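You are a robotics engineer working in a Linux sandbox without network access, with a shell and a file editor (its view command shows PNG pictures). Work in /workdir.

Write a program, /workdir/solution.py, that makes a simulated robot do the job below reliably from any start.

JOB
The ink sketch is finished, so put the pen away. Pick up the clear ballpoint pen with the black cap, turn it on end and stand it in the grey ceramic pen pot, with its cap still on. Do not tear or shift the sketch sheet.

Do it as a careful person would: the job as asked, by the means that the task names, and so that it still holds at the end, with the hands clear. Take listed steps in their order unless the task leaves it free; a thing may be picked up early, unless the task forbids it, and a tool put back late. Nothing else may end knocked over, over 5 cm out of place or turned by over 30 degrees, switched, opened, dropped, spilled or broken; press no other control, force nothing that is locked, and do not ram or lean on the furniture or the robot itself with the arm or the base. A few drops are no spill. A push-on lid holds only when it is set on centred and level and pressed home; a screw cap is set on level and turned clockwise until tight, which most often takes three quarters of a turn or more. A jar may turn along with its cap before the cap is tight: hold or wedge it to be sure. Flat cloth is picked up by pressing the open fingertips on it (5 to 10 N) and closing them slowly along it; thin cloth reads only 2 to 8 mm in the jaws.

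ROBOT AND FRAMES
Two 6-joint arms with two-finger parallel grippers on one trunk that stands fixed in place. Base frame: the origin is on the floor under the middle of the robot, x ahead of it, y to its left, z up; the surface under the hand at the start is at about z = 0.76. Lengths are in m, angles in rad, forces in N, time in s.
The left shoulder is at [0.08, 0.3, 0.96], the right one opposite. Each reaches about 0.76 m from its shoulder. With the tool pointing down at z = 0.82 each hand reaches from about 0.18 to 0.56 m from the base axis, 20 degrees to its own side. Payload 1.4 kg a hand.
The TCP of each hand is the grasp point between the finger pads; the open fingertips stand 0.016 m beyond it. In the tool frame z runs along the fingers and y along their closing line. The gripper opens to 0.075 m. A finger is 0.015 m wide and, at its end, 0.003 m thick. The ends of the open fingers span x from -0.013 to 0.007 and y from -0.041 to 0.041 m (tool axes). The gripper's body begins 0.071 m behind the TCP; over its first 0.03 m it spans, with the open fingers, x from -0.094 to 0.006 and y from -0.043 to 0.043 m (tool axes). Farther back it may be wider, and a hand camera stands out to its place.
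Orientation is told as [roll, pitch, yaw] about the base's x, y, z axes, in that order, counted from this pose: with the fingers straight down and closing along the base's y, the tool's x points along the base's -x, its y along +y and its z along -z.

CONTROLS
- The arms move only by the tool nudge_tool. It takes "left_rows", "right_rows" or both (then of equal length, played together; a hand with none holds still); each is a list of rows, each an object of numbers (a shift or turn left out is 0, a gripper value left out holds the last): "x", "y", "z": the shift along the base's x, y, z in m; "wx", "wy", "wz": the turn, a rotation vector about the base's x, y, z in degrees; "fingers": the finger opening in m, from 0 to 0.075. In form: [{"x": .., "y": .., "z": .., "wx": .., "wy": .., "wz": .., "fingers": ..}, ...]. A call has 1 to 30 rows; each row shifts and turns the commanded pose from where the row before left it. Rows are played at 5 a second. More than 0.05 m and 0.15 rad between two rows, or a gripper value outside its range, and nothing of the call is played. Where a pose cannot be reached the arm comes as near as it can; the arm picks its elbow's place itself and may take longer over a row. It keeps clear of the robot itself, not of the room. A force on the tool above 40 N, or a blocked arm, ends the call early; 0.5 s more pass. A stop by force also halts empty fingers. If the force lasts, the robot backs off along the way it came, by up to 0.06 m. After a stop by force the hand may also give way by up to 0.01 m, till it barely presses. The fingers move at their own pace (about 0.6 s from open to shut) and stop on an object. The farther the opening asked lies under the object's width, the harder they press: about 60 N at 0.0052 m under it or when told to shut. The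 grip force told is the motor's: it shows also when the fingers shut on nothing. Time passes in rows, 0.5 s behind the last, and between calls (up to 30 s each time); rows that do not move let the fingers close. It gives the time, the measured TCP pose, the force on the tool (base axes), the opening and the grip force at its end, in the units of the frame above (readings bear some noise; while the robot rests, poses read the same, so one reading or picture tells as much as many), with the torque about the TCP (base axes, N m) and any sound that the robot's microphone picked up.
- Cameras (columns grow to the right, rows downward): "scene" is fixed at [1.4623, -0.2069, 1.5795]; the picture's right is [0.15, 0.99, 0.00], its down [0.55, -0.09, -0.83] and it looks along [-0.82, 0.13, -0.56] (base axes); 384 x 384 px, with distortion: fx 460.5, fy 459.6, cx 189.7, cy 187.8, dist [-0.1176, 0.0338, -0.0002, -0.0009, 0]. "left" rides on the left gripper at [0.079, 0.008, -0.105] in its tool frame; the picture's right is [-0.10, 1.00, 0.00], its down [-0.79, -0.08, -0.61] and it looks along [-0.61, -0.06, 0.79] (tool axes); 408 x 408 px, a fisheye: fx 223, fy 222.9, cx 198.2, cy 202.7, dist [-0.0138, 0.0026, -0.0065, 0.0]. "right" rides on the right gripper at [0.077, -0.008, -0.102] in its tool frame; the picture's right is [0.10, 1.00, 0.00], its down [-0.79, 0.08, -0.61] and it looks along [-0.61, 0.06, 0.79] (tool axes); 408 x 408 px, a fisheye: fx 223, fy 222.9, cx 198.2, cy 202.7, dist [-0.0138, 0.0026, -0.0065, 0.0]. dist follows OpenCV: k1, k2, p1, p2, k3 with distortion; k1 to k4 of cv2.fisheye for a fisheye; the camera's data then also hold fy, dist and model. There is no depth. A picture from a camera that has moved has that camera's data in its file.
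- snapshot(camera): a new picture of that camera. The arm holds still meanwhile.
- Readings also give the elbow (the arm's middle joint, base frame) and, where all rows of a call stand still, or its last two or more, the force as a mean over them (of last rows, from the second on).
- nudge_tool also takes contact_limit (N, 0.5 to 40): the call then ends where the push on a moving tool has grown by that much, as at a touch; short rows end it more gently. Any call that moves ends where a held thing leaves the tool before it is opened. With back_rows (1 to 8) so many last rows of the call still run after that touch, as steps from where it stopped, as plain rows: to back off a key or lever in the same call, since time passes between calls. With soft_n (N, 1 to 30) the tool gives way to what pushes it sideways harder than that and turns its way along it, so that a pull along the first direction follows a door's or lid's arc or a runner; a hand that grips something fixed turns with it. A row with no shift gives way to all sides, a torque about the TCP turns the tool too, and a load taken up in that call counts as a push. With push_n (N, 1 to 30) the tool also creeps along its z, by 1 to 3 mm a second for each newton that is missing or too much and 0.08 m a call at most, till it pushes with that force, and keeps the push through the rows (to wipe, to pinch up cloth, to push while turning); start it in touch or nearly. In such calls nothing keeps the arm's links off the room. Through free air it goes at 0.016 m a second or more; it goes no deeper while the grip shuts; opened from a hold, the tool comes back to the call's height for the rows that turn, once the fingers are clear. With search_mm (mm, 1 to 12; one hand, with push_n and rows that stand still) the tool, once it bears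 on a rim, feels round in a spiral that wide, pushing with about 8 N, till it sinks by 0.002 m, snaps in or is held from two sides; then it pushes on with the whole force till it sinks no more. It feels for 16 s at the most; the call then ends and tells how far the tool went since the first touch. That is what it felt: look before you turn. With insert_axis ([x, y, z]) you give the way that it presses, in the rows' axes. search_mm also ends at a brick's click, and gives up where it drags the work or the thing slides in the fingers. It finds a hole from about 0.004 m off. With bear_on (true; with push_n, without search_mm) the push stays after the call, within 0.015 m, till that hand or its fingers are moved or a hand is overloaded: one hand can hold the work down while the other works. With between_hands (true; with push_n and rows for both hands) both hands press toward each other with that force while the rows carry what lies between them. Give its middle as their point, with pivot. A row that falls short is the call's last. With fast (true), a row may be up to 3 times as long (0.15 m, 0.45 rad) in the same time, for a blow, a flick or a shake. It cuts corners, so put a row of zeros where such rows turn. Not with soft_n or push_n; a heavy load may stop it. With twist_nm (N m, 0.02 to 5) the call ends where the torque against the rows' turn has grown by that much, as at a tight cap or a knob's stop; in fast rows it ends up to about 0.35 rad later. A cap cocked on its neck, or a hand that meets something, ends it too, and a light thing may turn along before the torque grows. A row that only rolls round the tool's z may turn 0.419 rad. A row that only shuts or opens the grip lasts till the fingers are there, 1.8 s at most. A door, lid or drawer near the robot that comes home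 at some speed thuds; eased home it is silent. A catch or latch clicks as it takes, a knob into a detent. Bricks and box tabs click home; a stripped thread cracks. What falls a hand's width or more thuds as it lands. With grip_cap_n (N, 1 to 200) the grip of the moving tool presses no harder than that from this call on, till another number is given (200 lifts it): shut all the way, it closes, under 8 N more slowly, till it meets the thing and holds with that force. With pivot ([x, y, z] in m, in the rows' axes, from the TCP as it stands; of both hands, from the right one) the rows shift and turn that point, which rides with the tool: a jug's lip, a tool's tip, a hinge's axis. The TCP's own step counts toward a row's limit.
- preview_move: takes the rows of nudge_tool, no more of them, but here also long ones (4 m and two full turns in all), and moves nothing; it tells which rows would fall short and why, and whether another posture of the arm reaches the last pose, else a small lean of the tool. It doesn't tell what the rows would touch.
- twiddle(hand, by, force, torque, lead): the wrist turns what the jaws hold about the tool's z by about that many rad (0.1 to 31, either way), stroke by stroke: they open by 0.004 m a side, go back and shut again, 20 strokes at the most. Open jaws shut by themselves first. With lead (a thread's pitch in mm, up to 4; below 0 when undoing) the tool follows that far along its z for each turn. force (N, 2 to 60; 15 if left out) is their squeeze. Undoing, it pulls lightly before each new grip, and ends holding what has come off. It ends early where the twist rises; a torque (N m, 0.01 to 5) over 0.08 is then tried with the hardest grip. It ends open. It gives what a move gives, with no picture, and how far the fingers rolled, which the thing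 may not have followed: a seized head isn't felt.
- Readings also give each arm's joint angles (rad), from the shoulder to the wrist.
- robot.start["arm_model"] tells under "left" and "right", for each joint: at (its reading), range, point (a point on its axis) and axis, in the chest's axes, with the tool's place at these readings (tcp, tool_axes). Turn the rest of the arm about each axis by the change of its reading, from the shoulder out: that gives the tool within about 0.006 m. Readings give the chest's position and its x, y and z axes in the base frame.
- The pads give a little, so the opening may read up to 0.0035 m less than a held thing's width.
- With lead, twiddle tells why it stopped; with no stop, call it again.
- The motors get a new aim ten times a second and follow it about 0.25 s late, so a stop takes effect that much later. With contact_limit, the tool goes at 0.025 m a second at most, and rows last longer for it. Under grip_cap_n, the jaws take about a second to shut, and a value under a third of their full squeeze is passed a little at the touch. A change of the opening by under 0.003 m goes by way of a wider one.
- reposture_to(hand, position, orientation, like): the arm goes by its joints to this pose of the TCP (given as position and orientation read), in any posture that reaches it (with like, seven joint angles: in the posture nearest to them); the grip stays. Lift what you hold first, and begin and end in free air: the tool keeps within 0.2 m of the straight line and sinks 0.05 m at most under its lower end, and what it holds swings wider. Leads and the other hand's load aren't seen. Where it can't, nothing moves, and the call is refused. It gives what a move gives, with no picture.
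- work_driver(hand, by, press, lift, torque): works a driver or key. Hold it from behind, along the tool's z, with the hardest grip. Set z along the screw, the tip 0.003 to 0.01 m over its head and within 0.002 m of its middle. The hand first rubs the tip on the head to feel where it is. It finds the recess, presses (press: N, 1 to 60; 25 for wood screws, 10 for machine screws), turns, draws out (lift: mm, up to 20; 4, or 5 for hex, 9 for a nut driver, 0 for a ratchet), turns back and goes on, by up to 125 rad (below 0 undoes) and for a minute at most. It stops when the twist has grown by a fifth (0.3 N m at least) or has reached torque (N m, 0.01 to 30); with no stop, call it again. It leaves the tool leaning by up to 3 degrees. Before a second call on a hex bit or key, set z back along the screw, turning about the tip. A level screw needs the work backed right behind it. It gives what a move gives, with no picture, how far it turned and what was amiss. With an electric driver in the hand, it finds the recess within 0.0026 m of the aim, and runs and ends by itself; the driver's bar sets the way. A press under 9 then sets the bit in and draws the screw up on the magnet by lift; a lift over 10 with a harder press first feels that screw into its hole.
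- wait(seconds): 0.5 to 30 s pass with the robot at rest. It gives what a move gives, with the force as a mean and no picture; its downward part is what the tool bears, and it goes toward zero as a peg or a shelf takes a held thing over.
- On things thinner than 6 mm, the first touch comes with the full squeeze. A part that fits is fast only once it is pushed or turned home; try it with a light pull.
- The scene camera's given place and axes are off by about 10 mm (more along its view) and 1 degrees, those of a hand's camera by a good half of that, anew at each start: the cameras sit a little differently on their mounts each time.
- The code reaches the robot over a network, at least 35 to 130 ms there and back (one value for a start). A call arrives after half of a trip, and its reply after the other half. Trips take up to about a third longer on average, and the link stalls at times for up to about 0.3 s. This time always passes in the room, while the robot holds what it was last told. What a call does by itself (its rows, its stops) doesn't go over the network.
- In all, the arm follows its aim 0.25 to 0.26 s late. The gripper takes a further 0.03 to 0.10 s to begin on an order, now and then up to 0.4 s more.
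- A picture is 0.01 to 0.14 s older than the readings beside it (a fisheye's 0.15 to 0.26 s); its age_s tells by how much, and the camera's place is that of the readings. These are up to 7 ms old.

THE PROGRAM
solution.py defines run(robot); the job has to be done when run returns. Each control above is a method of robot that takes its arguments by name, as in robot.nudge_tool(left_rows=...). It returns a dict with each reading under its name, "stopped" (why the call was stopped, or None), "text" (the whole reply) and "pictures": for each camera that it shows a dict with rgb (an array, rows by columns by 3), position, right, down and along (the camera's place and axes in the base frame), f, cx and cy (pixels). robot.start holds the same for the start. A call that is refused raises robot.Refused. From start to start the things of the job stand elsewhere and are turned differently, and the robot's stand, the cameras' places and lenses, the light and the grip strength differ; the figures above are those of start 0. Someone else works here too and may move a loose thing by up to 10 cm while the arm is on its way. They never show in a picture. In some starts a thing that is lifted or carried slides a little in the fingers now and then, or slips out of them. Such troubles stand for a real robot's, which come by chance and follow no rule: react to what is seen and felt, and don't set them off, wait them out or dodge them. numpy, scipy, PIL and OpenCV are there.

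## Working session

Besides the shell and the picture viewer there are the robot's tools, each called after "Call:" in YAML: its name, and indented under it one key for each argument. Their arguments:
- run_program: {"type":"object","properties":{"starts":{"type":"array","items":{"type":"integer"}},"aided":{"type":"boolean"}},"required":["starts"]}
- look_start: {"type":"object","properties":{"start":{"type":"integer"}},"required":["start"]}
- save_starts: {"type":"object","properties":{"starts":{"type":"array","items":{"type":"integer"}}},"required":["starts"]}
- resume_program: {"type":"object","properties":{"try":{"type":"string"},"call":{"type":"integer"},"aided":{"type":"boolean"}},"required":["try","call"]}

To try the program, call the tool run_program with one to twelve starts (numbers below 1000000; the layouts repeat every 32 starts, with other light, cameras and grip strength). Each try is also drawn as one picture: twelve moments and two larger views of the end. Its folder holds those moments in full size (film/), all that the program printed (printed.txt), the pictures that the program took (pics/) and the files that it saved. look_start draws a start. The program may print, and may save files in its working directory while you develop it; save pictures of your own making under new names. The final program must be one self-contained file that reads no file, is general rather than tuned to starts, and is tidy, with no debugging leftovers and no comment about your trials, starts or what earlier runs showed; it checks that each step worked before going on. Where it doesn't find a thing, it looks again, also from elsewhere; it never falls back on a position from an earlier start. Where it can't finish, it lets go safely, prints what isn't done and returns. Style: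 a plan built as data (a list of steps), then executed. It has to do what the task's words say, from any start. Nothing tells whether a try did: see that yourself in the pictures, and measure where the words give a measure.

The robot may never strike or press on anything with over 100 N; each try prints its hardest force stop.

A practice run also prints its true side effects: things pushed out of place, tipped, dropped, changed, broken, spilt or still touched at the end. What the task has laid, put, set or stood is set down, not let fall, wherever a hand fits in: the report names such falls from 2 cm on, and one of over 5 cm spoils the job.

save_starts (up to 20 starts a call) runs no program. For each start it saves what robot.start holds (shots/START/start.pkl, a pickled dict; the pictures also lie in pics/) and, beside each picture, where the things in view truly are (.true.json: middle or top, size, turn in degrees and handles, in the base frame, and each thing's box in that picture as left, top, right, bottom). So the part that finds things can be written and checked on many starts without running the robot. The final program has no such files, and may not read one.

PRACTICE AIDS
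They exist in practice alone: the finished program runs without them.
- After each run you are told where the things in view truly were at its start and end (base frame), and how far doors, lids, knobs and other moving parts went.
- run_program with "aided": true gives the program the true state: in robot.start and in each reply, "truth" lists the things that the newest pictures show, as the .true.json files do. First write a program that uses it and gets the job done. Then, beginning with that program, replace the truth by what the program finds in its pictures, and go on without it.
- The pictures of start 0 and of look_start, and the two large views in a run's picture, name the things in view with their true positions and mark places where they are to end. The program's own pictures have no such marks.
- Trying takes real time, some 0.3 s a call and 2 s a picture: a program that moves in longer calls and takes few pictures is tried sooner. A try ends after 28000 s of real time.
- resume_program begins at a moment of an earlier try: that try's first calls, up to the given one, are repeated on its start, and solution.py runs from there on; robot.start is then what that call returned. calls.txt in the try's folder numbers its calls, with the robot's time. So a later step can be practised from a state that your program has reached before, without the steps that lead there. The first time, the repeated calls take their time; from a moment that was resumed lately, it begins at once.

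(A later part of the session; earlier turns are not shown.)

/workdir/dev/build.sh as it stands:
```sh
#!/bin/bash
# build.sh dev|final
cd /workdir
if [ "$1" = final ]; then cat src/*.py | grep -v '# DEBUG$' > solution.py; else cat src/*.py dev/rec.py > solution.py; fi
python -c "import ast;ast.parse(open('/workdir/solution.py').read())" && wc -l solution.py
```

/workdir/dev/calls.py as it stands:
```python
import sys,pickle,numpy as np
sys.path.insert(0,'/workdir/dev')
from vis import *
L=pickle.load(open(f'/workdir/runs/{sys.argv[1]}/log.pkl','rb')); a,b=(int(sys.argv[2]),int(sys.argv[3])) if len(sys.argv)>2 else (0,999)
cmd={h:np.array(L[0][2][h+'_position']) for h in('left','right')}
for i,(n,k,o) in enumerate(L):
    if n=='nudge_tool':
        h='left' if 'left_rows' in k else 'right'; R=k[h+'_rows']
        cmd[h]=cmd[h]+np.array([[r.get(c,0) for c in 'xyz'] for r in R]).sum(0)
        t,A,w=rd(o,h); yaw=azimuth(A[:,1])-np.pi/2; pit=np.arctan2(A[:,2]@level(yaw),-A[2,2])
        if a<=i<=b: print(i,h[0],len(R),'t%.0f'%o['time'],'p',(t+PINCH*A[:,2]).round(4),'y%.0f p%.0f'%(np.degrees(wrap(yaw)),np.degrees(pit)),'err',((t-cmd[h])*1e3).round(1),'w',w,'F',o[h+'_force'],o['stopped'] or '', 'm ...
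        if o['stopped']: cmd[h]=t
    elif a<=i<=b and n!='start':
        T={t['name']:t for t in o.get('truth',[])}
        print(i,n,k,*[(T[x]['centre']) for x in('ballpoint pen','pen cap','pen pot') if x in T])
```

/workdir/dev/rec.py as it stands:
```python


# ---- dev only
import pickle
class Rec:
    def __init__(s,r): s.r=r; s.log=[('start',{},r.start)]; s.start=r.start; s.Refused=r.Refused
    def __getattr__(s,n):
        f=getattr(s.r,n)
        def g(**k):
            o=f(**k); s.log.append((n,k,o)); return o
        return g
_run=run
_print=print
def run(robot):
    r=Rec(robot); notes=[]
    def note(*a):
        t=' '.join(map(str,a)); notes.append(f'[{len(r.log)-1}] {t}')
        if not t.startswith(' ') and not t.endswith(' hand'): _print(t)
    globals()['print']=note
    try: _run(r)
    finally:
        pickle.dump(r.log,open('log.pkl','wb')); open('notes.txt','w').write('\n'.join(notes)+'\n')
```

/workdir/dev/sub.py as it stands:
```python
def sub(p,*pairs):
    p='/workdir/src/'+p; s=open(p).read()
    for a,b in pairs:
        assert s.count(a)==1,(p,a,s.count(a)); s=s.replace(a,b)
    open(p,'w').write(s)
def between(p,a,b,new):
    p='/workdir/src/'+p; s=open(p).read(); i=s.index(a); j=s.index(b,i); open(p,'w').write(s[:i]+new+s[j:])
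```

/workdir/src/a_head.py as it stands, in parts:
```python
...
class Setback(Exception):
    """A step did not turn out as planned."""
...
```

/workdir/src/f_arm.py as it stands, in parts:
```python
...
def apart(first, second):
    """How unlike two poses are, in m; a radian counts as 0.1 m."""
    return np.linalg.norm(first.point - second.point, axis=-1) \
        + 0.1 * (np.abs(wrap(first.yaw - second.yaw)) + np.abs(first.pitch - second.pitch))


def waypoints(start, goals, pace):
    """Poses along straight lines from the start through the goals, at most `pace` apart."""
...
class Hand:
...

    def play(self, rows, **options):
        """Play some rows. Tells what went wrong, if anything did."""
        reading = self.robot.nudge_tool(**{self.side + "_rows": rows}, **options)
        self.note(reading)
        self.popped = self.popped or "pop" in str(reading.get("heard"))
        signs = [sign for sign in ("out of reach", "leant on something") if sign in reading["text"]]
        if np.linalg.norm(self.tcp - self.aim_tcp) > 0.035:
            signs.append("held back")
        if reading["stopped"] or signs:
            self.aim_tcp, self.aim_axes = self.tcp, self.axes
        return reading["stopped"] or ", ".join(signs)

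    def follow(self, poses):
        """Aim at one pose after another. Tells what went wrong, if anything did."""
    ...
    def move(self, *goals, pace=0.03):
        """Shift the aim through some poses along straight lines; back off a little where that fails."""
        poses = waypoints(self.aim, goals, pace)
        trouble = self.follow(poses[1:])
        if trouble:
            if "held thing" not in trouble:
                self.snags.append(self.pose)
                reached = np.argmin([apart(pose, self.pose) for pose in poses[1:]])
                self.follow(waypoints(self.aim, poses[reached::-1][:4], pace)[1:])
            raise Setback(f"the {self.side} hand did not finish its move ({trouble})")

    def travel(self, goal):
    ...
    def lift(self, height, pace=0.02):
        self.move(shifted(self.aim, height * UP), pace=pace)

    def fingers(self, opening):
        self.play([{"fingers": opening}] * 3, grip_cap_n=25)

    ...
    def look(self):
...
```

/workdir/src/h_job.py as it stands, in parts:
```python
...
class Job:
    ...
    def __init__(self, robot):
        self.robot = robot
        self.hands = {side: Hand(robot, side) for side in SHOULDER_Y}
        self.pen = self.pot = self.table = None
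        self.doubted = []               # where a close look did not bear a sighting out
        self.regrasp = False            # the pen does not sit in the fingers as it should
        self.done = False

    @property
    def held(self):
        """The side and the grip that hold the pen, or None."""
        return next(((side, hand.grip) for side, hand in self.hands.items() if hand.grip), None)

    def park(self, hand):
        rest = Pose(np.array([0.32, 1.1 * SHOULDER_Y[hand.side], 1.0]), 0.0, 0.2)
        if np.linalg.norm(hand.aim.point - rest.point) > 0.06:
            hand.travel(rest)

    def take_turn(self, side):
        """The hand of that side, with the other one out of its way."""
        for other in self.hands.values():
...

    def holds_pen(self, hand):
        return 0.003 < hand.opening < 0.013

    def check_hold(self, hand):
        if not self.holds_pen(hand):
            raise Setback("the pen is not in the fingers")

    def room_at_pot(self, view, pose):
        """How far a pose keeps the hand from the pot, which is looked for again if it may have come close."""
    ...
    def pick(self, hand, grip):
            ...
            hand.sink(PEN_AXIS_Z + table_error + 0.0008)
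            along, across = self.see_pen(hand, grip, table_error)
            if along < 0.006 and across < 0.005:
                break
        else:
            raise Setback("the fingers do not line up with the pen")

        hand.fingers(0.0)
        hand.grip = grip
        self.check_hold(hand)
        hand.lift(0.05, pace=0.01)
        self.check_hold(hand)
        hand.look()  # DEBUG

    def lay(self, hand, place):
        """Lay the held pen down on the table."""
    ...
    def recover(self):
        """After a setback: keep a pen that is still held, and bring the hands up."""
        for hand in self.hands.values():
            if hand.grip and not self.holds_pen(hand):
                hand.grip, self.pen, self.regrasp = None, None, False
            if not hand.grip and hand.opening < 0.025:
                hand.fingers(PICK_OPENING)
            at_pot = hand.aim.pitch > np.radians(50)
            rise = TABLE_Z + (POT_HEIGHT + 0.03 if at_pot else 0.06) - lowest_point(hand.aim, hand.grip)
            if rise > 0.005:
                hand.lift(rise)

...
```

```bash
cd /workdir/dev; cut -c1-150 ../runs/017_start13/notes.txt | head -90; python calls.py 017_start13 90 100
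```

```text
[0] FAULT droppot:2
[10] pick: left hand
[10]    {'grip': Grip(to_tip=0.09, tip_side=False, lean=np.float64(0.3490658503988659))}
[13]   pen seen [0.498 0.178 0.765] -67 s 1.00 off [18.  3. 71.]
[17]   pen seen [0.495 0.177 0.765] -67 s 1.00 off [ 5.  0. 37.]
[21]   pen seen [0.495 0.177 0.765] -67 s 1.00 off [-0.  1. 21.]
[33]   table error 4.8
[34]   pen seen [0.494 0.181 0.765] -67 s 1.00 off [ 2. -4.  5.]
[42]   pen seen [0.494 0.181 0.765] -67 s 1.00 off [-1. -2.  5.]
[45] lay: left hand
[45]    {'place': Pen(mouth=array([ 0.368, -0.072,  0.765]), heading=np.float64(-1.3962634015954636), score=1.0)}
[61]   lay error 9.0
[64] pick: right hand
[64]    {'grip': Grip(to_tip=0.09, tip_side=True, lean=np.float64(0.3490658503988659))}
[68]   pen seen [ 0.377 -0.08   0.765] -85 s 1.00 off [ 0. -1. 74.]
[72]   pen seen [ 0.377 -0.073  0.765] -84 s 1.00 off [ 1. -5. 36.]
[76]   pen seen [ 0.376 -0.069  0.765] -84 s 1.00 off [ 3. -5. 20.]
[87]   table error 6.2
[88]   pen seen [ 0.374 -0.077  0.765] -82 s 0.82 off [2. 2. 6.]
[95]   pen seen [ 0.374 -0.075  0.765] -82 s 0.70 off [-2. -3.  7.]
[98] stand: right hand
[98]    {}
[100]   pot seen (array([ 0.47 , -0.334,  0.827]), 1.0)
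[103] dropped at [ 0.398 -0.327  0.971]
[104]   pot seen (array([ 0.47 , -0.332,  0.827]), 0.87)
[107]   pot seen (array([ 0.469, -0.333,  0.822]), 0.86)
[128]   pot seen (array([ 0.479, -0.336,  0.828]), 0.71)
[128]   entry blocked False off [ -9.   3. -32.]
[128]   enters: inside -0.09 (6) before 0.00 (43) off 0.0045
[148]   pot seen (array([ 0.478, -0.335,  0.829]), 0.78)
[148]   entry blocked False off [  1.  -2. -26.]
[148]   enters: inside -0.04 (8) before -0.00 (28) off -0.0020
[167]   pot seen (array([ 0.477, -0.334,  0.829]), 0.82)
[167]   entry blocked False off [  3.  -2. -25.]
[167]   enters: inside -0.05 (10) before 0.01 (20) off -0.0090
[167] setback: the pen does not go into the pot
[194] confirm: left hand
[194]    {}
[194] setback: the pen is not seen in the pot
[219] confirm: right hand
[219]    {}
[221]   standing (0.92, np.float64(0.26))
[223]   standing (0.69, np.float64(0.03))
[223] setback: the pen is not seen in the pot
[249] setback: no way to take the pen to the pot was found
[274] confirm: left hand
[274]    {}
[276]   standing (0.57, np.float64(0.45))
[278]   standing (0.78, np.float64(0.33))
[280]   standing None
[280] setback: the pen is not seen in the pot
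[307] confirm: left hand
[307]    {}
[309]   standing (0.66, np.float64(0.37))
[311]   standing (0.69, np.float64(0.25))
[313]   standing (0.63, np.float64(0.01))
[313] setback: the pen is not seen in the pot
[340] confirm: left hand
[340]    {}
[342]   standing (0.6, np.float64(0.36))
[344]   standing (0.67, np.float64(0.44))
[346]   standing (0.61, np.float64(0.4))
[346] setback: the pen is not seen in the pot
[373] pick: right hand
[373]    {'grip': Grip(to_tip=0.065, tip_side=True, lean=np.float64(-0.5235987755982988))}
[376]   pen seen [ 0.494 -0.292  0.765] -165 s 0.78 off [-7.  6. 70.]
[380]   pen seen [ 0.475 -0.303  0.765] -168 s 0.65 off [21. 11. 32.]
[384]   pen seen [ 0.466 -0.307  0.765] -168 s 0.56 off [10.  4. 18.]
[403]   table error -7.9
[404]   pen seen [ 0.484 -0.304  0.765] -168 s 0.73 off [-7. -0. -8.]
[413] setback: the pen is not where it was seen
[439] pick: right hand
[439]    {'grip': Grip(to_tip=0.04, tip_side=True, lean=np.float64(-0.5235987755982988))}
[442]   pen seen [ 0.489 -0.293  0.765] -165 s 0.89 off [-3.  9. 70.]
[446] setback: the pen is not where it was seen
[472] pick: right hand
[472]    {'grip': Grip(to_tip=0.04, tip_side=True, lean=np.float64(-0.5235987755982988))}
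[475]   pen seen [ 0.479 -0.297  0.765] -165 s 0.70 off [ 6. 10. 69.]
[479] setback: the pen is not where it was seen
[480] park: left hand
[480]    {}
[481] park: right hand
[481]    {}
[481] not done: the pen does not stand in the pot
90 r 2 t120 p [ 0.3752 -0.1169  0.7994] y97 p-20 err [-0.4 -2.2 -3.6] w 0.0339 F [3.3, 2.8, -0.8]  m0.059
91 r 8 t122 p [ 0.378  -0.1135  0.7774] y97 p-20 err [2.2 1.1 4.4] w 0.0339 F [-0.1, -0.4, 1.2]  m0.066
92 r 2 t123 p [ 0.378  -0.1135  0.7752] y98 p-19 err [2.1 1.1 4.2] w 0.0339 F [0.1, 0.3, 1.8]  m0.067
93 r 2 t124 p [ 0.378  -0.1134  0.7743] y98 p-19 err [2.1 1.2 5.3] w 0.0339 F [0.7, -0.2, 0.8]  m0.067
94 r 2 t125 p [ 0.3766 -0.1146  0.772 ] y98 p-20 err [0.8 0.  4.6] w 0.0339 F [-1.1, -1.2, 1.7]  m0.068
95 snapshot {'camera': 'right'} [0.383, -0.111, 0.764] [0.372, -0.04, 0.765] [0.473, -0.343, 0.805]
96 r 3 t127 p [ 0.3761 -0.1146  0.7708] y98 p-20 err [0.3 0.  3.4] w 0.0064 F [-1.8, -1.2, 1.4]  m0.068
97 r 7 t129 p [ 0.3727 -0.1178  0.81  ] y98 p-21 err [-2.9 -3.  -7.5] w 0.0064 F [-0.3, -0.2, -2.4]  m0.056
98 snapshot {'camera': 'right'} [0.375, -0.115, 0.803] [0.36, -0.045, 0.803] [0.473, -0.343, 0.805]
99 r 29 t136 p [ 0.3794 -0.3338  0.9746] y-6 p55 err [-0.   1.5 -0.4] w 0.0064 F [2.9, -0.2, 1.1]  m0.083
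100 snapshot {'camera': 'right'} [0.371, -0.335, 0.978] [0.387, -0.33, 1.048] [0.473, -0.343, 0.805]
```

```bash
cd /workdir/dev; python - <<'E'
from sub import *
sub('f_arm.py',
('''    def play(self, rows''','''    @property
    def holds_pen(self):
        return 0.003 < self.opening < 0.013

    def play(self, rows'''),
('''        trouble = self.follow(poses[1:])
        if trouble:
            if "held thing" not in trouble:
                self.snags.append(self.pose)
                reached = np.argmin([apart(pose, self.pose) for pose in poses[1:]])
                self.follow(waypoints(self.aim, poses[reached::-1][:4], pace)[1:])
            raise''','''        trouble = self.follow(poses[1:])
        if self.grip and ("held thing" in trouble or not self.holds_pen):
            raise Setback("the pen slipped from the fingers")
        if trouble:
            self.snags.append(self.pose)
            reached = np.argmin([apart(pose, self.pose) for pose in poses[1:]])
            self.follow(waypoints(self.aim, poses[reached::-1][:4], pace)[1:])
            raise'''))
sub('h_job.py',
('''    def holds_pen(self, hand):
        return 0.003 < hand.opening < 0.013

    def check_hold(self, hand):
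        if not self.holds_pen(hand):
            raise Setback("the pen is not in the fingers")

''',''),
('''        hand.grip = grip
        self.check_hold(hand)
        hand.lift(0.05, pace=0.01)
        self.check_hold(hand)
''','''        if not hand.holds_pen:
            raise Setback("the fingers did not close on the pen")
        hand.grip = grip
        hand.lift(0.05, pace=0.01)
'''),
('''HOVER))
        self.check_hold(hand)
''','''HOVER))
'''),
('''(55)))
            self.check_hold(hand)
''','''(55)))
'''),
('''        hand.look()  # DEBUG
        self.check_hold(hand)
''','''        hand.look()  # DEBUG
'''),
('''            if hand.grip and not self.holds_pen(hand):
                hand.grip, self.pen, self.regrasp = None, None, False
''','''            if hand.grip:
                hand.fingers(0.0)
                if not hand.holds_pen:
                    hand.grip, self.pen, self.regrasp = None, None, False
'''))
E
grep -n "check_hold\|holds_pen" ../src/*.py; ./build.sh dev
```

```text
../src/f_arm.py:151:    def holds_pen(self):
../src/f_arm.py:185:        if self.grip and ("held thing" in trouble or not self.holds_pen):
../src/h_job.py:138:        if not hand.holds_pen:
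../src/h_job.py:246:                if not hand.holds_pen:
1180 solution.py
```

Call:
run_program:
  starts: [64000,64033,64066,64102,64136,64169,64203,64236,64269,64307]

```text
start 64000: the program ran to its end; ended at 196 s after 147 calls; force stops 0; side effects: none; picture: runs/018_start64000/film.png
truly, at the start (base frame, m): ballpoint pen middle [0.512, 0.141, 0.765], turned -51.0 degrees; pen pot middle [0.665, -0.274, 0.805], turned 172.0 degrees; model stand middle [0.519, 0.639, 0.43], turned 0.0 degrees; curtain ring middle [0.405, 0.435, 0.839], slid to 0.0 (shut 0.0, open -0.15); curtain ring middle [0.345, 0.435, 0.839], slid to -0.0 (shut 0.0, open -0.094); curtain ring middle [0.485, 0.435, 0.839], slid to 0.0 (shut 0.0, open -0.226); curtain ring middle [0.303, 0.435, 0.839], slid to -0.0 (shut 0.0, open -0.056); pen cap middle [0.484, 0.207, 0.766], turned -50.0 degrees; block magnet middle [0.46, 0.19, 0.763], turned 3.0 degrees; curtain ring middle [0.26, 0.435, 0.839], slid to -0.0 (shut 0.0, open -0.017); wing nut middle [0.333, -0.12, 0.816], turned 0.0 degrees; washer middle [0.333, -0.12, 0.804], turned 0.0 degrees; washer middle [0.333, -0.12, 0.802], turned 0.0 degrees; hex lock nut middle [0.333, -0.12, 0.797], turned 0.0 degrees; block magnet middle [0.464, -0.137, 0.763], turned 24.0 degrees; curtain ring middle [0.646, 0.435, 0.839], slid to 0.0 (shut 0.0, open -0.379)
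truly, at the end (base frame, m): ballpoint pen middle [0.654, -0.273, 0.826], turned -75.0 degrees; pen pot middle [0.665, -0.274, 0.805], turned 172.0 degrees; model stand middle [0.519, 0.639, 0.43], turned 0.0 degrees; curtain ring middle [0.485, 0.435, 0.839], slid to 0.0 (shut 0.0, open -0.226); wing nut middle [0.333, -0.12, 0.816], turned 0.0 degrees; block magnet middle [0.46, 0.189, 0.763], turned 3.0 degrees; curtain ring middle [0.568, 0.435, 0.839], slid to 0.0 (shut 0.0, open -0.305); pen cap middle [0.618, -0.283, 0.887], turned -75.0 degrees; block magnet middle [0.458, 0.031, 0.763], turned 76.0 degrees
truly, parts that move: curtain ring slides from 0 (shut) to -150 (open) mm: 0 at the start, 0 to 0 on the way, 0 at the end; curtain ring slides from 0 (shut) to -94 (open) mm: -0 at the start, -0 to -0 on the way, -0 at the end; curtain ring slides from 0 (shut) to -226 (open) mm: 0 at the start, 0 to 0 on the way, 0 at the end; curtain ring slides from 0 (shut) to -56 (open) mm: -0 at the start, -0 to -0 on the way, -0 at the end; curtain ring slides from 0 (shut) to -17 (open) mm: -0 at the start, -0 to -0 on the way, -0 at the end; curtain ring slides from 0 (shut) to -379 (open) mm: 0 at the start, 0 to 0 on the way, 0 at the end; curtain ring slides from 0 (shut) to -305 (open) mm: 0 at the start, 0 to 0 on the way, 0 at the end; model turntable turns from 0 (shut) to 90 (open) degrees: 0 at the start, 0 to 0 on the way, 0 at the end
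the pen stands in the pot

start 64033: the program ran to its end; ended at 220 s after 160 calls; force stops 0; side effects: none; picture: runs/018_start64033/film.png
truly, at the start (base frame, m): ballpoint pen middle [0.462, 0.141, 0.765], turned -51.0 degrees; pen pot middle [0.482, -0.262, 0.805], turned -88.0 degrees; model stand middle [0.469, 0.639, 0.43], turned 0.0 degrees; curtain ring middle [0.355, 0.435, 0.839], slid to 0.0 (shut 0.0, open -0.15); curtain ring middle [0.435, 0.435, 0.839], slid to 0.0 (shut 0.0, open -0.226); pen cap middle [0.434, 0.207, 0.766], turned -50.0 degrees; block magnet middle [0.41, 0.19, 0.763], turned 3.0 degrees; curtain ring middle [0.295, 0.435, 0.839], slid to -0.0 (shut 0.0, open -0.094); curtain ring middle [0.253, 0.435, 0.839], slid to -0.0 (shut 0.0, open -0.056); block magnet middle [0.414, -0.137, 0.763], turned 24.0 degrees; wing nut middle [0.283, -0.12, 0.816], turned 0.0 degrees; washer middle [0.283, -0.12, 0.804], turned 0.0 degrees; washer middle [0.283, -0.12, 0.802], turned 0.0 degrees; hex lock nut middle [0.283, -0.12, 0.797], turned 0.0 degrees; curtain ring middle [0.596, 0.435, 0.839], slid to 0.0 (shut 0.0, open -0.379); push pin middle [0.645, 0.197, 0.773], turned 0.0 degrees
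truly, at the end (base frame, m): ballpoint pen middle [0.472, -0.268, 0.826], turned 123.0 degrees; pen pot middle [0.482, -0.262, 0.805], turned -88.0 degrees; model stand middle [0.469, 0.639, 0.43], turned 0.0 degrees; pen cap middle [0.433, -0.269, 0.887], turned 123.0 degrees; curtain ring middle [0.295, 0.435, 0.839], slid to -0.0 (shut 0.0, open -0.094); curtain ring middle [0.355, 0.435, 0.839], slid to 0.0 (shut 0.0, open -0.15); curtain ring middle [0.253, 0.435, 0.839], slid to -0.0 (shut 0.0, open -0.056); curtain ring middle [0.21, 0.435, 0.839], slid to -0.0 (shut 0.0, open -0.017); curtain ring middle [0.435, 0.435, 0.839], slid to 0.0 (shut 0.0, open -0.226); curtain ring middle [0.518, 0.435, 0.839], slid to 0.0 (shut 0.0, open -0.305); wing nut middle [0.283, -0.12, 0.816], turned 0.0 degrees; washer middle [0.283, -0.12, 0.804], turned 0.0 degrees; block magnet middle [0.41, 0.189, 0.763], turned 3.0 degrees; block magnet middle [0.414, -0.137, 0.763], turned 24.0 degrees; block magnet middle [0.408, 0.031, 0.763], turned 76.0 degrees; plaster wedge middle [0.664, 0.552, 0.897], turned 15.0 degrees
truly, parts that move: curtain ring slides from 0 (shut) to -150 (open) mm: 0 at the start, 0 to 0 on the way, 0 at the end; curtain ring slides from 0 (shut) to -226 (open) mm: 0 at the start, 0 to 0 on the way, 0 at the end; curtain ring slides from 0 (shut) to -94 (open) mm: -0 at the start, -0 to -0 on the way, -0 at the end; curtain ring slides from 0 (shut) to -56 (open) mm: -0 at the start, -0 to -0 on the way, -0 at the end; curtain ring slides from 0 (shut) to -379 (open) mm: 0 at the start, 0 to 0 on the way, 0 at the end; model turntable turns from 0 (shut) to 90 (open) degrees: 0 at the start, 0 to 0 on the way, 0 at the end; curtain ring slides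 from 0 (shut) to -305 (open) mm: 0 at the start, 0 to 0 on the way, 0 at the end; curtain ring slides from 0 (shut) to -17 (open) mm: -0 at the start, -0 to -0 on the way, -0 at the end
the pen stands in the pot

start 64066: the program ran to its end; ended at 201 s after 157 calls; force stops 0; side effects: none; picture: runs/018_start64066/film.png
truly, at the start (base frame, m): ballpoint pen middle [0.562, 0.141, 0.765], turned -51.0 degrees; pen pot middle [0.721, -0.24, 0.805], turned 167.0 degrees; model stand middle [0.569, 0.639, 0.43], turned 0.0 degrees; curtain ring middle [0.395, 0.435, 0.839], slid to -0.0 (shut 0.0, open -0.094); curtain ring middle [0.353, 0.435, 0.839], slid to -0.0 (shut 0.0, open -0.056); curtain ring middle [0.455, 0.435, 0.839], slid to 0.0 (shut 0.0, open -0.15); curtain ring middle [0.31, 0.435, 0.839], slid to -0.0 (shut 0.0, open -0.017); wing nut middle [0.383, -0.12, 0.816], turned 0.0 degrees; washer middle [0.383, -0.12, 0.804], turned 0.0 degrees; block magnet middle [0.51, 0.19, 0.763], turned 3.0 degrees; washer middle [0.383, -0.12, 0.802], turned 0.0 degrees; hex lock nut middle [0.383, -0.12, 0.797], turned 0.0 degrees; pen cap middle [0.534, 0.207, 0.766], turned -50.0 degrees; block magnet middle [0.514, -0.137, 0.763], turned 24.0 degrees; curtain ring middle [0.618, 0.435, 0.839], slid to 0.0 (shut 0.0, open -0.305); block magnet middle [0.507, 0.031, 0.763], turned 76.0 degrees
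truly, at the end (base frame, m): ballpoint pen middle [0.713, -0.247, 0.826], turned -147.0 degrees; pen pot middle [0.721, -0.24, 0.805], turned 167.0 degrees; model stand middle [0.569, 0.639, 0.43], turned 0.0 degrees; curtain ring middle [0.455, 0.435, 0.839], slid to 0.0 (shut 0.0, open -0.15); wing nut middle [0.383, -0.12, 0.816], turned 0.0 degrees; curtain ring middle [0.535, 0.435, 0.839], slid to 0.0 (shut 0.0, open -0.226); hex lock nut middle [0.383, -0.12, 0.797], turned 0.0 degrees; curtain ring middle [0.618, 0.435, 0.839], slid to 0.0 (shut 0.0, open -0.305); block magnet middle [0.514, -0.137, 0.763], turned 24.0 degrees; pen cap middle [0.677, -0.261, 0.887], turned -147.0 degrees; model turntable middle [0.5, 0.699, 0.901], turned to 0.0 degrees (shut 0.0, open 90.0); curtain ring middle [0.696, 0.435, 0.839], slid to 0.0 (shut 0.0, open -0.379); block magnet middle [0.508, 0.031, 0.763], turned 76.0 degrees
truly, parts that move: curtain ring slides from 0 (shut) to -94 (open) mm: -0 at the start, -0 to -0 on the way, -0 at the end; curtain ring slides from 0 (shut) to -56 (open) mm: -0 at the start, -0 to -0 on the way, -0 at the end; curtain ring slides from 0 (shut) to -150 (open) mm: 0 at the start, 0 to 0 on the way, 0 at the end; curtain ring slides from 0 (shut) to -17 (open) mm: -0 at the start, -0 to -0 on the way, -0 at the end; curtain ring slides from 0 (shut) to -305 (open) mm: 0 at the start, 0 to 0 on the way, 0 at the end; curtain ring slides from 0 (shut) to -226 (open) mm: 0 at the start, 0 to 0 on the way, 0 at the end; model turntable turns from 0 (shut) to 90 (open) degrees: 0 at the start, 0 to 0 on the way, 0 at the end; curtain ring slides from 0 (shut) to -379 (open) mm: 0 at the start, 0 to 0 on the way, 0 at the end
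the pen stands in the pot

start 64102: the program ran to its end; ended at 217 s after 160 calls; force stops 0; side effects: none; picture: runs/018_start64102/film.png
truly, at the start (base frame, m): ballpoint pen middle [0.562, 0.141, 0.765], turned -51.0 degrees; pen pot middle [0.677, -0.296, 0.805], turned -15.0 degrees; model stand middle [0.569, 0.639, 0.43], turned 0.0 degrees; curtain ring middle [0.395, 0.435, 0.839], slid to -0.0 (shut 0.0, open -0.094); curtain ring middle [0.353, 0.435, 0.839], slid to -0.0 (shut 0.0, open -0.056); curtain ring middle [0.455, 0.435, 0.839], slid to 0.0 (shut 0.0, open -0.15); curtain ring middle [0.31, 0.435, 0.839], slid to -0.0 (shut 0.0, open -0.017); wing nut middle [0.383, -0.12, 0.816], turned 0.0 degrees; block magnet middle [0.51, 0.19, 0.763], turned 3.0 degrees; washer middle [0.383, -0.12, 0.804], turned 0.0 degrees; washer middle [0.383, -0.12, 0.802], turned 0.0 degrees; pen cap middle [0.534, 0.207, 0.766], turned -50.0 degrees; hex lock nut middle [0.383, -0.12, 0.797], turned 0.0 degrees; block magnet middle [0.514, -0.137, 0.763], turned 24.0 degrees; curtain ring middle [0.618, 0.435, 0.839], slid to 0.0 (shut 0.0, open -0.305); block magnet middle [0.507, 0.031, 0.763], turned 76.0 degrees
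truly, at the end (base frame, m): ballpoint pen middle [0.666, -0.296, 0.826], turned -177.0 degrees; pen pot middle [0.677, -0.296, 0.805], turned -15.0 degrees; model stand middle [0.569, 0.639, 0.43], turned 0.0 degrees; curtain ring middle [0.31, 0.435, 0.839], slid to -0.0 (shut 0.0, open -0.017); curtain ring middle [0.353, 0.435, 0.839], slid to -0.0 (shut 0.0, open -0.056); curtain ring middle [0.395, 0.435, 0.839], slid to -0.0 (shut 0.0, open -0.094); curtain ring middle [0.455, 0.435, 0.839], slid to 0.0 (shut 0.0, open -0.15); curtain ring middle [0.535, 0.435, 0.839], slid to 0.0 (shut 0.0, open -0.226); wing nut middle [0.383, -0.12, 0.816], turned 0.0 degrees; pen cap middle [0.629, -0.293, 0.887], turned -177.0 degrees; pebble middle [0.545, 0.665, 0.917], turned 40.0 degrees; model turntable middle [0.5, 0.699, 0.901], turned to 0.0 degrees (shut 0.0, open 90.0); block magnet middle [0.508, 0.031, 0.763], turned 76.0 degrees
truly, parts that move: curtain ring slides from 0 (shut) to -94 (open) mm: -0 at the start, -0 to -0 on the way, -0 at the end; curtain ring slides from 0 (shut) to -56 (open) mm: -0 at the start, -0 to -0 on the way, -0 at the end; curtain ring slides from 0 (shut) to -150 (open) mm: 0 at the start, 0 to 0 on the way, 0 at the end; curtain ring slides from 0 (shut) to -17 (open) mm: -0 at the start, -0 to -0 on the way, -0 at the end; curtain ring slides from 0 (shut) to -305 (open) mm: 0 at the start, 0 to 0 on the way, 0 at the end; curtain ring slides from 0 (shut) to -226 (open) mm: 0 at the start, 0 to 0 on the way, 0 at the end; model turntable turns from 0 (shut) to 90 (open) degrees: 0 at the start, 0 to 0 on the way, 0 at the end; curtain ring slides from 0 (shut) to -379 (open) mm: 0 at the start, 0 to 0 on the way, 0 at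 the end
the pen stands in the pot

start 64136: the program ran to its end; ended at 201 s after 155 calls; force stops 0; side effects: none; picture: runs/018_start64136/film.png
truly, at the start (base frame, m): ballpoint pen middle [0.562, 0.141, 0.765], turned -51.0 degrees; pen pot middle [0.653, -0.222, 0.805], turned 100.0 degrees; model stand middle [0.569, 0.639, 0.43], turned 0.0 degrees; curtain ring middle [0.395, 0.435, 0.839], slid to -0.0 (shut 0.0, open -0.094); curtain ring middle [0.353, 0.435, 0.839], slid to -0.0 (shut 0.0, open -0.056); curtain ring middle [0.455, 0.435, 0.839], slid to 0.0 (shut 0.0, open -0.15); curtain ring middle [0.31, 0.435, 0.839], slid to -0.0 (shut 0.0, open -0.017); wing nut middle [0.383, -0.12, 0.816], turned 0.0 degrees; curtain ring middle [0.535, 0.435, 0.839], slid to 0.0 (shut 0.0, open -0.226); washer middle [0.383, -0.12, 0.804], turned 0.0 degrees; washer middle [0.383, -0.12, 0.802], turned 0.0 degrees; hex lock nut middle [0.383, -0.12, 0.797], turned 0.0 degrees; block magnet middle [0.51, 0.19, 0.763], turned 3.0 degrees; pen cap middle [0.534, 0.207, 0.766], turned -50.0 degrees; block magnet middle [0.514, -0.137, 0.763], turned 24.0 degrees; curtain ring middle [0.618, 0.435, 0.839], slid to 0.0 (shut 0.0, open -0.305)
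truly, at the end (base frame, m): ballpoint pen middle [0.643, -0.226, 0.826], turned -115.0 degrees; pen pot middle [0.653, -0.222, 0.805], turned 100.0 degrees; model stand middle [0.569, 0.639, 0.43], turned 0.0 degrees; curtain ring middle [0.31, 0.435, 0.839], slid to -0.0 (shut 0.0, open -0.017); curtain ring middle [0.353, 0.435, 0.839], slid to -0.0 (shut 0.0, open -0.056); curtain ring middle [0.395, 0.435, 0.839], slid to -0.0 (shut 0.0, open -0.094); curtain ring middle [0.455, 0.435, 0.839], slid to 0.0 (shut 0.0, open -0.15); wing nut middle [0.383, -0.12, 0.816], turned 0.0 degrees; curtain ring middle [0.535, 0.435, 0.839], slid to 0.0 (shut 0.0, open -0.226); hex lock nut middle [0.383, -0.12, 0.797], turned 0.0 degrees; pen cap middle [0.607, -0.236, 0.887], turned -115.0 degrees; block magnet middle [0.51, 0.189, 0.763], turned 3.0 degrees; curtain ring middle [0.618, 0.435, 0.839], slid to 0.0 (shut 0.0, open -0.305); block magnet middle [0.514, -0.137, 0.763], turned 24.0 degrees; model turntable middle [0.5, 0.699, 0.901], turned to 0.0 degrees (shut 0.0, open 90.0); curtain ring middle [0.696, 0.435, 0.839], slid to 0.0 (shut 0.0, open -0.379)
truly, parts that move: curtain ring slides from 0 (shut) to -94 (open) mm: -0 at the start, -0 to -0 on the way, -0 at the end; curtain ring slides from 0 (shut) to -56 (open) mm: -0 at the start, -0 to -0 on the way, -0 at the end; curtain ring slides from 0 (shut) to -150 (open) mm: 0 at the start, 0 to 0 on the way, 0 at the end; curtain ring slides from 0 (shut) to -17 (open) mm: -0 at the start, -0 to -0 on the way, -0 at the end; curtain ring slides from 0 (shut) to -226 (open) mm: 0 at the start, 0 to 0 on the way, 0 at the end; curtain ring slides from 0 (shut) to -305 (open) mm: 0 at the start, 0 to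 0 on the way, 0 at the end; curtain ring slides from 0 (shut) to -379 (open) mm: 0 at the start, 0 to 0 on the way, 0 at the end; model turntable turns from 0 (shut) to 90 (open) degrees: 0 at the start, 0 to 0 on the way, 0 at the end
the pen stands in the pot

start 64169: the program ran to its end; ended at 198 s after 155 calls; force stops 0; side effects: none; picture: runs/018_start64169/film.png
truly, at the start (base frame, m): ballpoint pen middle [0.512, 0.091, 0.765], turned -51.0 degrees; pen pot middle [0.482, -0.375, 0.805], turned 1.0 degrees; model stand middle [0.519, 0.589, 0.43], turned 0.0 degrees; curtain ring middle [0.405, 0.385, 0.839], slid to 0.0 (shut 0.0, open -0.15); curtain ring middle [0.345, 0.385, 0.839], slid to -0.0 (shut 0.0, open -0.094); curtain ring middle [0.303, 0.385, 0.839], slid to -0.0 (shut 0.0, open -0.056); wing nut middle [0.333, -0.17, 0.816], turned 0.0 degrees; curtain ring middle [0.26, 0.385, 0.839], slid to -0.0 (shut 0.0, open -0.017); washer middle [0.333, -0.17, 0.804], turned 0.0 degrees; washer middle [0.333, -0.17, 0.802], turned 0.0 degrees; hex lock nut middle [0.333, -0.17, 0.797], turned 0.0 degrees; block magnet middle [0.464, -0.187, 0.763], turned 24.0 degrees; curtain ring middle [0.568, 0.385, 0.839], slid to 0.0 (shut 0.0, open -0.305); pen cap middle [0.484, 0.157, 0.766], turned -50.0 degrees; block magnet middle [0.46, 0.14, 0.763], turned 3.0 degrees; curtain ring middle [0.646, 0.385, 0.839], slid to 0.0 (shut 0.0, open -0.379)
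truly, at the end (base frame, m): ballpoint pen middle [0.471, -0.375, 0.826], turned -72.0 degrees; pen pot middle [0.482, -0.375, 0.805], turned 1.0 degrees; model stand middle [0.519, 0.589, 0.43], turned 0.0 degrees; pen cap middle [0.436, -0.36, 0.887], turned -72.0 degrees; curtain ring middle [0.405, 0.385, 0.839], slid to 0.0 (shut 0.0, open -0.15); curtain ring middle [0.485, 0.385, 0.839], slid to 0.0 (shut 0.0, open -0.226); wing nut middle [0.333, -0.17, 0.816], turned 0.0 degrees; block magnet middle [0.46, 0.139, 0.763], turned 3.0 degrees; pebble middle [0.495, 0.615, 0.917], turned 40.0 degrees; model turntable middle [0.45, 0.649, 0.901], turned to 0.0 degrees (shut 0.0, open 90.0); block magnet middle [0.458, -0.019, 0.763], turned 76.0 degrees; plaster wedge middle [0.714, 0.502, 0.897], turned 15.0 degrees; bud vase middle [0.66, 0.59, 0.935], turned 0.0 degrees
truly, parts that move: curtain ring slides from 0 (shut) to -150 (open) mm: 0 at the start, 0 to 0 on the way, 0 at the end; curtain ring slides from 0 (shut) to -94 (open) mm: -0 at the start, -0 to -0 on the way, -0 at the end; curtain ring slides from 0 (shut) to -56 (open) mm: -0 at the start, -0 to -0 on the way, -0 at the end; curtain ring slides from 0 (shut) to -17 (open) mm: -0 at the start, -0 to -0 on the way, -0 at the end; curtain ring slides from 0 (shut) to -305 (open) mm: 0 at the start, 0 to 0 on the way, 0 at the end; curtain ring slides from 0 (shut) to -379 (open) mm: 0 at the start, 0 to 0 on the way, 0 at the end; curtain ring slides from 0 (shut) to -226 (open) mm: 0 at the start, 0 to 0 on the way, 0 at the end; model turntable turns from 0 (shut) to 90 (open) degrees: 0 at the start, 0 to 0 on the way, 0 at the end
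the pen stands in the pot

start 64203: the program ran to its end; ended at 214 s after 155 calls; force stops 0; side effects: none; picture: runs/018_start64203/film.png
truly, at the start (base frame, m): ballpoint pen middle [0.512, 0.091, 0.765], turned -51.0 degrees; pen pot middle [0.58, -0.283, 0.805], turned -150.0 degrees; model stand middle [0.519, 0.589, 0.43], turned 0.0 degrees; curtain ring middle [0.405, 0.385, 0.839], slid to 0.0 (shut 0.0, open -0.15); curtain ring middle [0.345, 0.385, 0.839], slid to -0.0 (shut 0.0, open -0.094); curtain ring middle [0.303, 0.385, 0.839], slid to -0.0 (shut 0.0, open -0.056); wing nut middle [0.333, -0.17, 0.816], turned 0.0 degrees; washer middle [0.333, -0.17, 0.804], turned 0.0 degrees; washer middle [0.333, -0.17, 0.802], turned 0.0 degrees; curtain ring middle [0.26, 0.385, 0.839], slid to -0.0 (shut 0.0, open -0.017); hex lock nut middle [0.333, -0.17, 0.797], turned 0.0 degrees; block magnet middle [0.464, -0.187, 0.763], turned 24.0 degrees; curtain ring middle [0.568, 0.385, 0.839], slid to 0.0 (shut 0.0, open -0.305); pen cap middle [0.484, 0.157, 0.766], turned -50.0 degrees; block magnet middle [0.46, 0.14, 0.763], turned 3.0 degrees; curtain ring middle [0.646, 0.385, 0.839], slid to 0.0 (shut 0.0, open -0.379)
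truly, at the end (base frame, m): ballpoint pen middle [0.57, -0.282, 0.826], turned -99.0 degrees; pen pot middle [0.58, -0.283, 0.805], turned -150.0 degrees; model stand middle [0.519, 0.589, 0.43], turned 0.0 degrees; curtain ring middle [0.405, 0.385, 0.839], slid to 0.0 (shut 0.0, open -0.15); curtain ring middle [0.485, 0.385, 0.839], slid to 0.0 (shut 0.0, open -0.226); pen cap middle [0.532, -0.283, 0.887], turned -99.0 degrees; wing nut middle [0.333, -0.17, 0.816], turned 0.0 degrees; block magnet middle [0.459, 0.139, 0.763], turned 3.0 degrees; model turntable middle [0.45, 0.649, 0.901], turned to 0.0 degrees (shut 0.0, open 90.0); block magnet middle [0.457, -0.019, 0.763], turned 76.0 degrees; plaster wedge middle [0.714, 0.502, 0.897], turned 15.0 degrees; bud vase middle [0.66, 0.59, 0.935], turned 0.0 degrees
truly, parts that move: curtain ring slides from 0 (shut) to -150 (open) mm: 0 at the start, 0 to 0 on the way, 0 at the end; curtain ring slides from 0 (shut) to -94 (open) mm: -0 at the start, -0 to -0 on the way, -0 at the end; curtain ring slides from 0 (shut) to -56 (open) mm: -0 at the start, -0 to -0 on the way, -0 at the end; curtain ring slides from 0 (shut) to -17 (open) mm: -0 at the start, -0 to -0 on the way, -0 at the end; curtain ring slides from 0 (shut) to -305 (open) mm: 0 at the start, 0 to 0 on the way, 0 at the end; curtain ring slides from 0 (shut) to -379 (open) mm: 0 at the start, 0 to 0 on the way, 0 at the end; curtain ring slides from 0 (shut) to -226 (open) mm: 0 at the start, 0 to 0 on the way, 0 at the end; model turntable turns from 0 (shut) to 90 (open) degrees: 0 at the start, 0 to 0 on the way, 0 at the end
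the pen stands in the pot

start 64236: the program ran to its end; ended at 210 s after 159 calls; force stops 0; side effects: none; picture: runs/018_start64236/film.png
truly, at the start (base frame, m): ballpoint pen middle [0.462, 0.141, 0.765], turned -51.0 degrees; pen pot middle [0.51, -0.233, 0.805], turned 53.0 degrees; model stand middle [0.469, 0.639, 0.43], turned 0.0 degrees; curtain ring middle [0.435, 0.435, 0.839], slid to 0.0 (shut 0.0, open -0.226); curtain ring middle [0.355, 0.435, 0.839], slid to 0.0 (shut 0.0, open -0.15); pen cap middle [0.434, 0.207, 0.766], turned -50.0 degrees; block magnet middle [0.41, 0.19, 0.763], turned 3.0 degrees; curtain ring middle [0.295, 0.435, 0.839], slid to -0.0 (shut 0.0, open -0.094); curtain ring middle [0.253, 0.435, 0.839], slid to -0.0 (shut 0.0, open -0.056); block magnet middle [0.414, -0.137, 0.763], turned 24.0 degrees; wing nut middle [0.283, -0.12, 0.816], turned 0.0 degrees; washer middle [0.283, -0.12, 0.804], turned 0.0 degrees; washer middle [0.283, -0.12, 0.802], turned 0.0 degrees; hex lock nut middle [0.283, -0.12, 0.797], turned 0.0 degrees; curtain ring middle [0.596, 0.435, 0.839], slid to 0.0 (shut 0.0, open -0.379); push pin middle [0.645, 0.197, 0.773], turned 0.0 degrees
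truly, at the end (base frame, m): ballpoint pen middle [0.499, -0.234, 0.826], turned 148.0 degrees; pen pot middle [0.51, -0.233, 0.805], turned 53.0 degrees; model stand middle [0.469, 0.639, 0.43], turned 0.0 degrees; pen cap middle [0.461, -0.236, 0.886], turned 148.0 degrees; curtain ring middle [0.435, 0.435, 0.839], slid to 0.0 (shut 0.0, open -0.226); curtain ring middle [0.518, 0.435, 0.839], slid to 0.0 (shut 0.0, open -0.305); wing nut middle [0.283, -0.12, 0.816], turned 0.0 degrees; washer middle [0.283, -0.12, 0.804], turned 0.0 degrees; washer middle [0.283, -0.12, 0.802], turned 0.0 degrees; hex lock nut middle [0.283, -0.12, 0.797], turned 0.0 degrees; block magnet middle [0.41, 0.189, 0.763], turned 3.0 degrees; block magnet middle [0.408, 0.031, 0.763], turned 76.0 degrees; plaster wedge middle [0.664, 0.552, 0.897], turned 15.0 degrees; push pin middle [0.645, 0.197, 0.773], turned 0.0 degrees; bud vase middle [0.61, 0.64, 0.935], turned 0.0 degrees; push pin middle [0.646, -0.145, 0.773], turned 0.0 degrees
truly, parts that move: curtain ring slides from 0 (shut) to -226 (open) mm: 0 at the start, 0 to 0 on the way, 0 at the end; curtain ring slides from 0 (shut) to -150 (open) mm: 0 at the start, 0 to 0 on the way, 0 at the end; curtain ring slides from 0 (shut) to -94 (open) mm: -0 at the start, -0 to -0 on the way, -0 at the end; curtain ring slides from 0 (shut) to -56 (open) mm: -0 at the start, -0 to -0 on the way, -0 at the end; curtain ring slides from 0 (shut) to -379 (open) mm: 0 at the start, 0 to 0 on the way, 0 at the end; model turntable turns from 0 (shut) to 90 (open) degrees: 0 at the start, 0 to 0 on the way, 0 at the end; curtain ring slides from 0 (shut) to -305 (open) mm: 0 at the start, 0 to 0 on the way, 0 at the end; curtain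 ring slides from 0 (shut) to -439 (open) mm: 0 at the start, 0 to 0 on the way, 0 at the end
the pen stands in the pot

start 64269: the program ran to its end; ended at 199 s after 150 calls; force stops 0; side effects: none; picture: runs/018_start64269/film.png
truly, at the start (base frame, m): ballpoint pen middle [0.512, 0.141, 0.765], turned -51.0 degrees; pen pot middle [0.473, -0.343, 0.805], turned -21.0 degrees; model stand middle [0.519, 0.639, 0.43], turned 0.0 degrees; curtain ring middle [0.405, 0.435, 0.839], slid to 0.0 (shut 0.0, open -0.15); curtain ring middle [0.345, 0.435, 0.839], slid to -0.0 (shut 0.0, open -0.094); curtain ring middle [0.485, 0.435, 0.839], slid to 0.0 (shut 0.0, open -0.226); curtain ring middle [0.303, 0.435, 0.839], slid to -0.0 (shut 0.0, open -0.056); pen cap middle [0.484, 0.207, 0.766], turned -50.0 degrees; block magnet middle [0.46, 0.19, 0.763], turned 3.0 degrees; curtain ring middle [0.26, 0.435, 0.839], slid to -0.0 (shut 0.0, open -0.017); wing nut middle [0.333, -0.12, 0.816], turned 0.0 degrees; washer middle [0.333, -0.12, 0.804], turned 0.0 degrees; washer middle [0.333, -0.12, 0.802], turned 0.0 degrees; hex lock nut middle [0.333, -0.12, 0.797], turned 0.0 degrees; block magnet middle [0.464, -0.137, 0.763], turned 24.0 degrees; curtain ring middle [0.568, 0.435, 0.839], slid to 0.0 (shut 0.0, open -0.305)
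truly, at the end (base frame, m): ballpoint pen middle [0.462, -0.34, 0.826], turned 122.0 degrees; pen pot middle [0.473, -0.343, 0.805], turned -21.0 degrees; model stand middle [0.519, 0.639, 0.43], turned 0.0 degrees; pen cap middle [0.427, -0.326, 0.886], turned 122.0 degrees; curtain ring middle [0.405, 0.435, 0.839], slid to 0.0 (shut 0.0, open -0.15); curtain ring middle [0.485, 0.435, 0.839], slid to 0.0 (shut 0.0, open -0.226); wing nut middle [0.333, -0.12, 0.816], turned 0.0 degrees; washer middle [0.333, -0.12, 0.804], turned 0.0 degrees; washer middle [0.333, -0.12, 0.802], turned 0.0 degrees; hex lock nut middle [0.333, -0.12, 0.797], turned 0.0 degrees; curtain ring middle [0.568, 0.435, 0.839], slid to 0.0 (shut 0.0, open -0.305); block magnet middle [0.464, -0.137, 0.763], turned 24.0 degrees; pebble middle [0.495, 0.665, 0.917], turned 40.0 degrees; model turntable middle [0.45, 0.699, 0.901], turned to 0.0 degrees (shut 0.0, open 90.0); block magnet middle [0.458, 0.031, 0.763], turned 76.0 degrees
truly, parts that move: curtain ring slides from 0 (shut) to -150 (open) mm: 0 at the start, 0 to 0 on the way, 0 at the end; curtain ring slides from 0 (shut) to -94 (open) mm: -0 at the start, -0 to -0 on the way, -0 at the end; curtain ring slides from 0 (shut) to -226 (open) mm: 0 at the start, 0 to 0 on the way, 0 at the end; curtain ring slides from 0 (shut) to -56 (open) mm: -0 at the start, -0 to -0 on the way, -0 at the end; curtain ring slides from 0 (shut) to -17 (open) mm: -0 at the start, -0 to -0 on the way, -0 at the end; curtain ring slides from 0 (shut) to -305 (open) mm: 0 at the start, 0 to 0 on the way, 0 at the end; model turntable turns from 0 (shut) to 90 (open) degrees: 0 at the start, 0 to 0 on the way, 0 at the end; curtain ring slides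 from 0 (shut) to -379 (open) mm: 0 at the start, 0 to 0 on the way, 0 at the end
the pen stands in the pot

start 64307: the program ran to its end; ended at 218 s after 163 calls; force stops 0; side effects: none; picture: runs/018_start64307/film.png
truly, at the start (base frame, m): ballpoint pen middle [0.462, 0.141, 0.765], turned -51.0 degrees; pen pot middle [0.567, -0.259, 0.805], turned -17.0 degrees; model stand middle [0.469, 0.639, 0.43], turned 0.0 degrees; curtain ring middle [0.355, 0.435, 0.839], slid to 0.0 (shut 0.0, open -0.15); curtain ring middle [0.435, 0.435, 0.839], slid to 0.0 (shut 0.0, open -0.226); pen cap middle [0.434, 0.207, 0.766], turned -50.0 degrees; block magnet middle [0.41, 0.19, 0.763], turned 3.0 degrees; curtain ring middle [0.295, 0.435, 0.839], slid to -0.0 (shut 0.0, open -0.094); curtain ring middle [0.253, 0.435, 0.839], slid to -0.0 (shut 0.0, open -0.056); block magnet middle [0.414, -0.137, 0.763], turned 24.0 degrees; wing nut middle [0.283, -0.12, 0.816], turned 0.0 degrees; washer middle [0.283, -0.12, 0.804], turned 0.0 degrees; washer middle [0.283, -0.12, 0.802], turned 0.0 degrees; hex lock nut middle [0.283, -0.12, 0.797], turned 0.0 degrees; curtain ring middle [0.596, 0.435, 0.839], slid to 0.0 (shut 0.0, open -0.379); block magnet middle [0.407, 0.031, 0.763], turned 76.0 degrees
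truly, at the end (base frame, m): ballpoint pen middle [0.556, -0.261, 0.826], turned 42.0 degrees; pen pot middle [0.567, -0.259, 0.805], turned -17.0 degrees; model stand middle [0.469, 0.639, 0.43], turned 0.0 degrees; curtain ring middle [0.435, 0.435, 0.839], slid to 0.0 (shut 0.0, open -0.226); pen cap middle [0.518, -0.257, 0.887], turned 42.0 degrees; curtain ring middle [0.518, 0.435, 0.839], slid to 0.0 (shut 0.0, open -0.305); wing nut middle [0.283, -0.12, 0.816], turned 0.0 degrees; washer middle [0.283, -0.12, 0.804], turned 0.0 degrees; block magnet middle [0.41, 0.189, 0.763], turned 3.0 degrees; pebble middle [0.445, 0.665, 0.917], turned 40.0 degrees; model turntable middle [0.4, 0.699, 0.901], turned to 0.0 degrees (shut 0.0, open 90.0); block magnet middle [0.408, 0.031, 0.763], turned 76.0 degrees; plaster cube middle [0.37, 0.735, 0.937], turned 25.0 degrees; plaster wedge middle [0.664, 0.552, 0.897], turned 15.0 degrees; bud vase middle [0.61, 0.64, 0.935], turned 0.0 degrees
truly, parts that move: curtain ring slides from 0 (shut) to -150 (open) mm: 0 at the start, 0 to 0 on the way, 0 at the end; curtain ring slides from 0 (shut) to -226 (open) mm: 0 at the start, 0 to 0 on the way, 0 at the end; curtain ring slides from 0 (shut) to -94 (open) mm: -0 at the start, -0 to -0 on the way, -0 at the end; curtain ring slides from 0 (shut) to -56 (open) mm: -0 at the start, -0 to -0 on the way, -0 at the end; curtain ring slides from 0 (shut) to -379 (open) mm: 0 at the start, 0 to 0 on the way, 0 at the end; curtain ring slides from 0 (shut) to -305 (open) mm: 0 at the start, 0 to 0 on the way, 0 at the end; model turntable turns from 0 (shut) to 90 (open) degrees: 0 at the start, 0 to 0 on the way, 0 at the end; curtain ring slides from 0 (shut) to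 -439 (open) mm: 0 at the start, 0 to 0 on the way, 0 at the end
the pen stands in the pot
```

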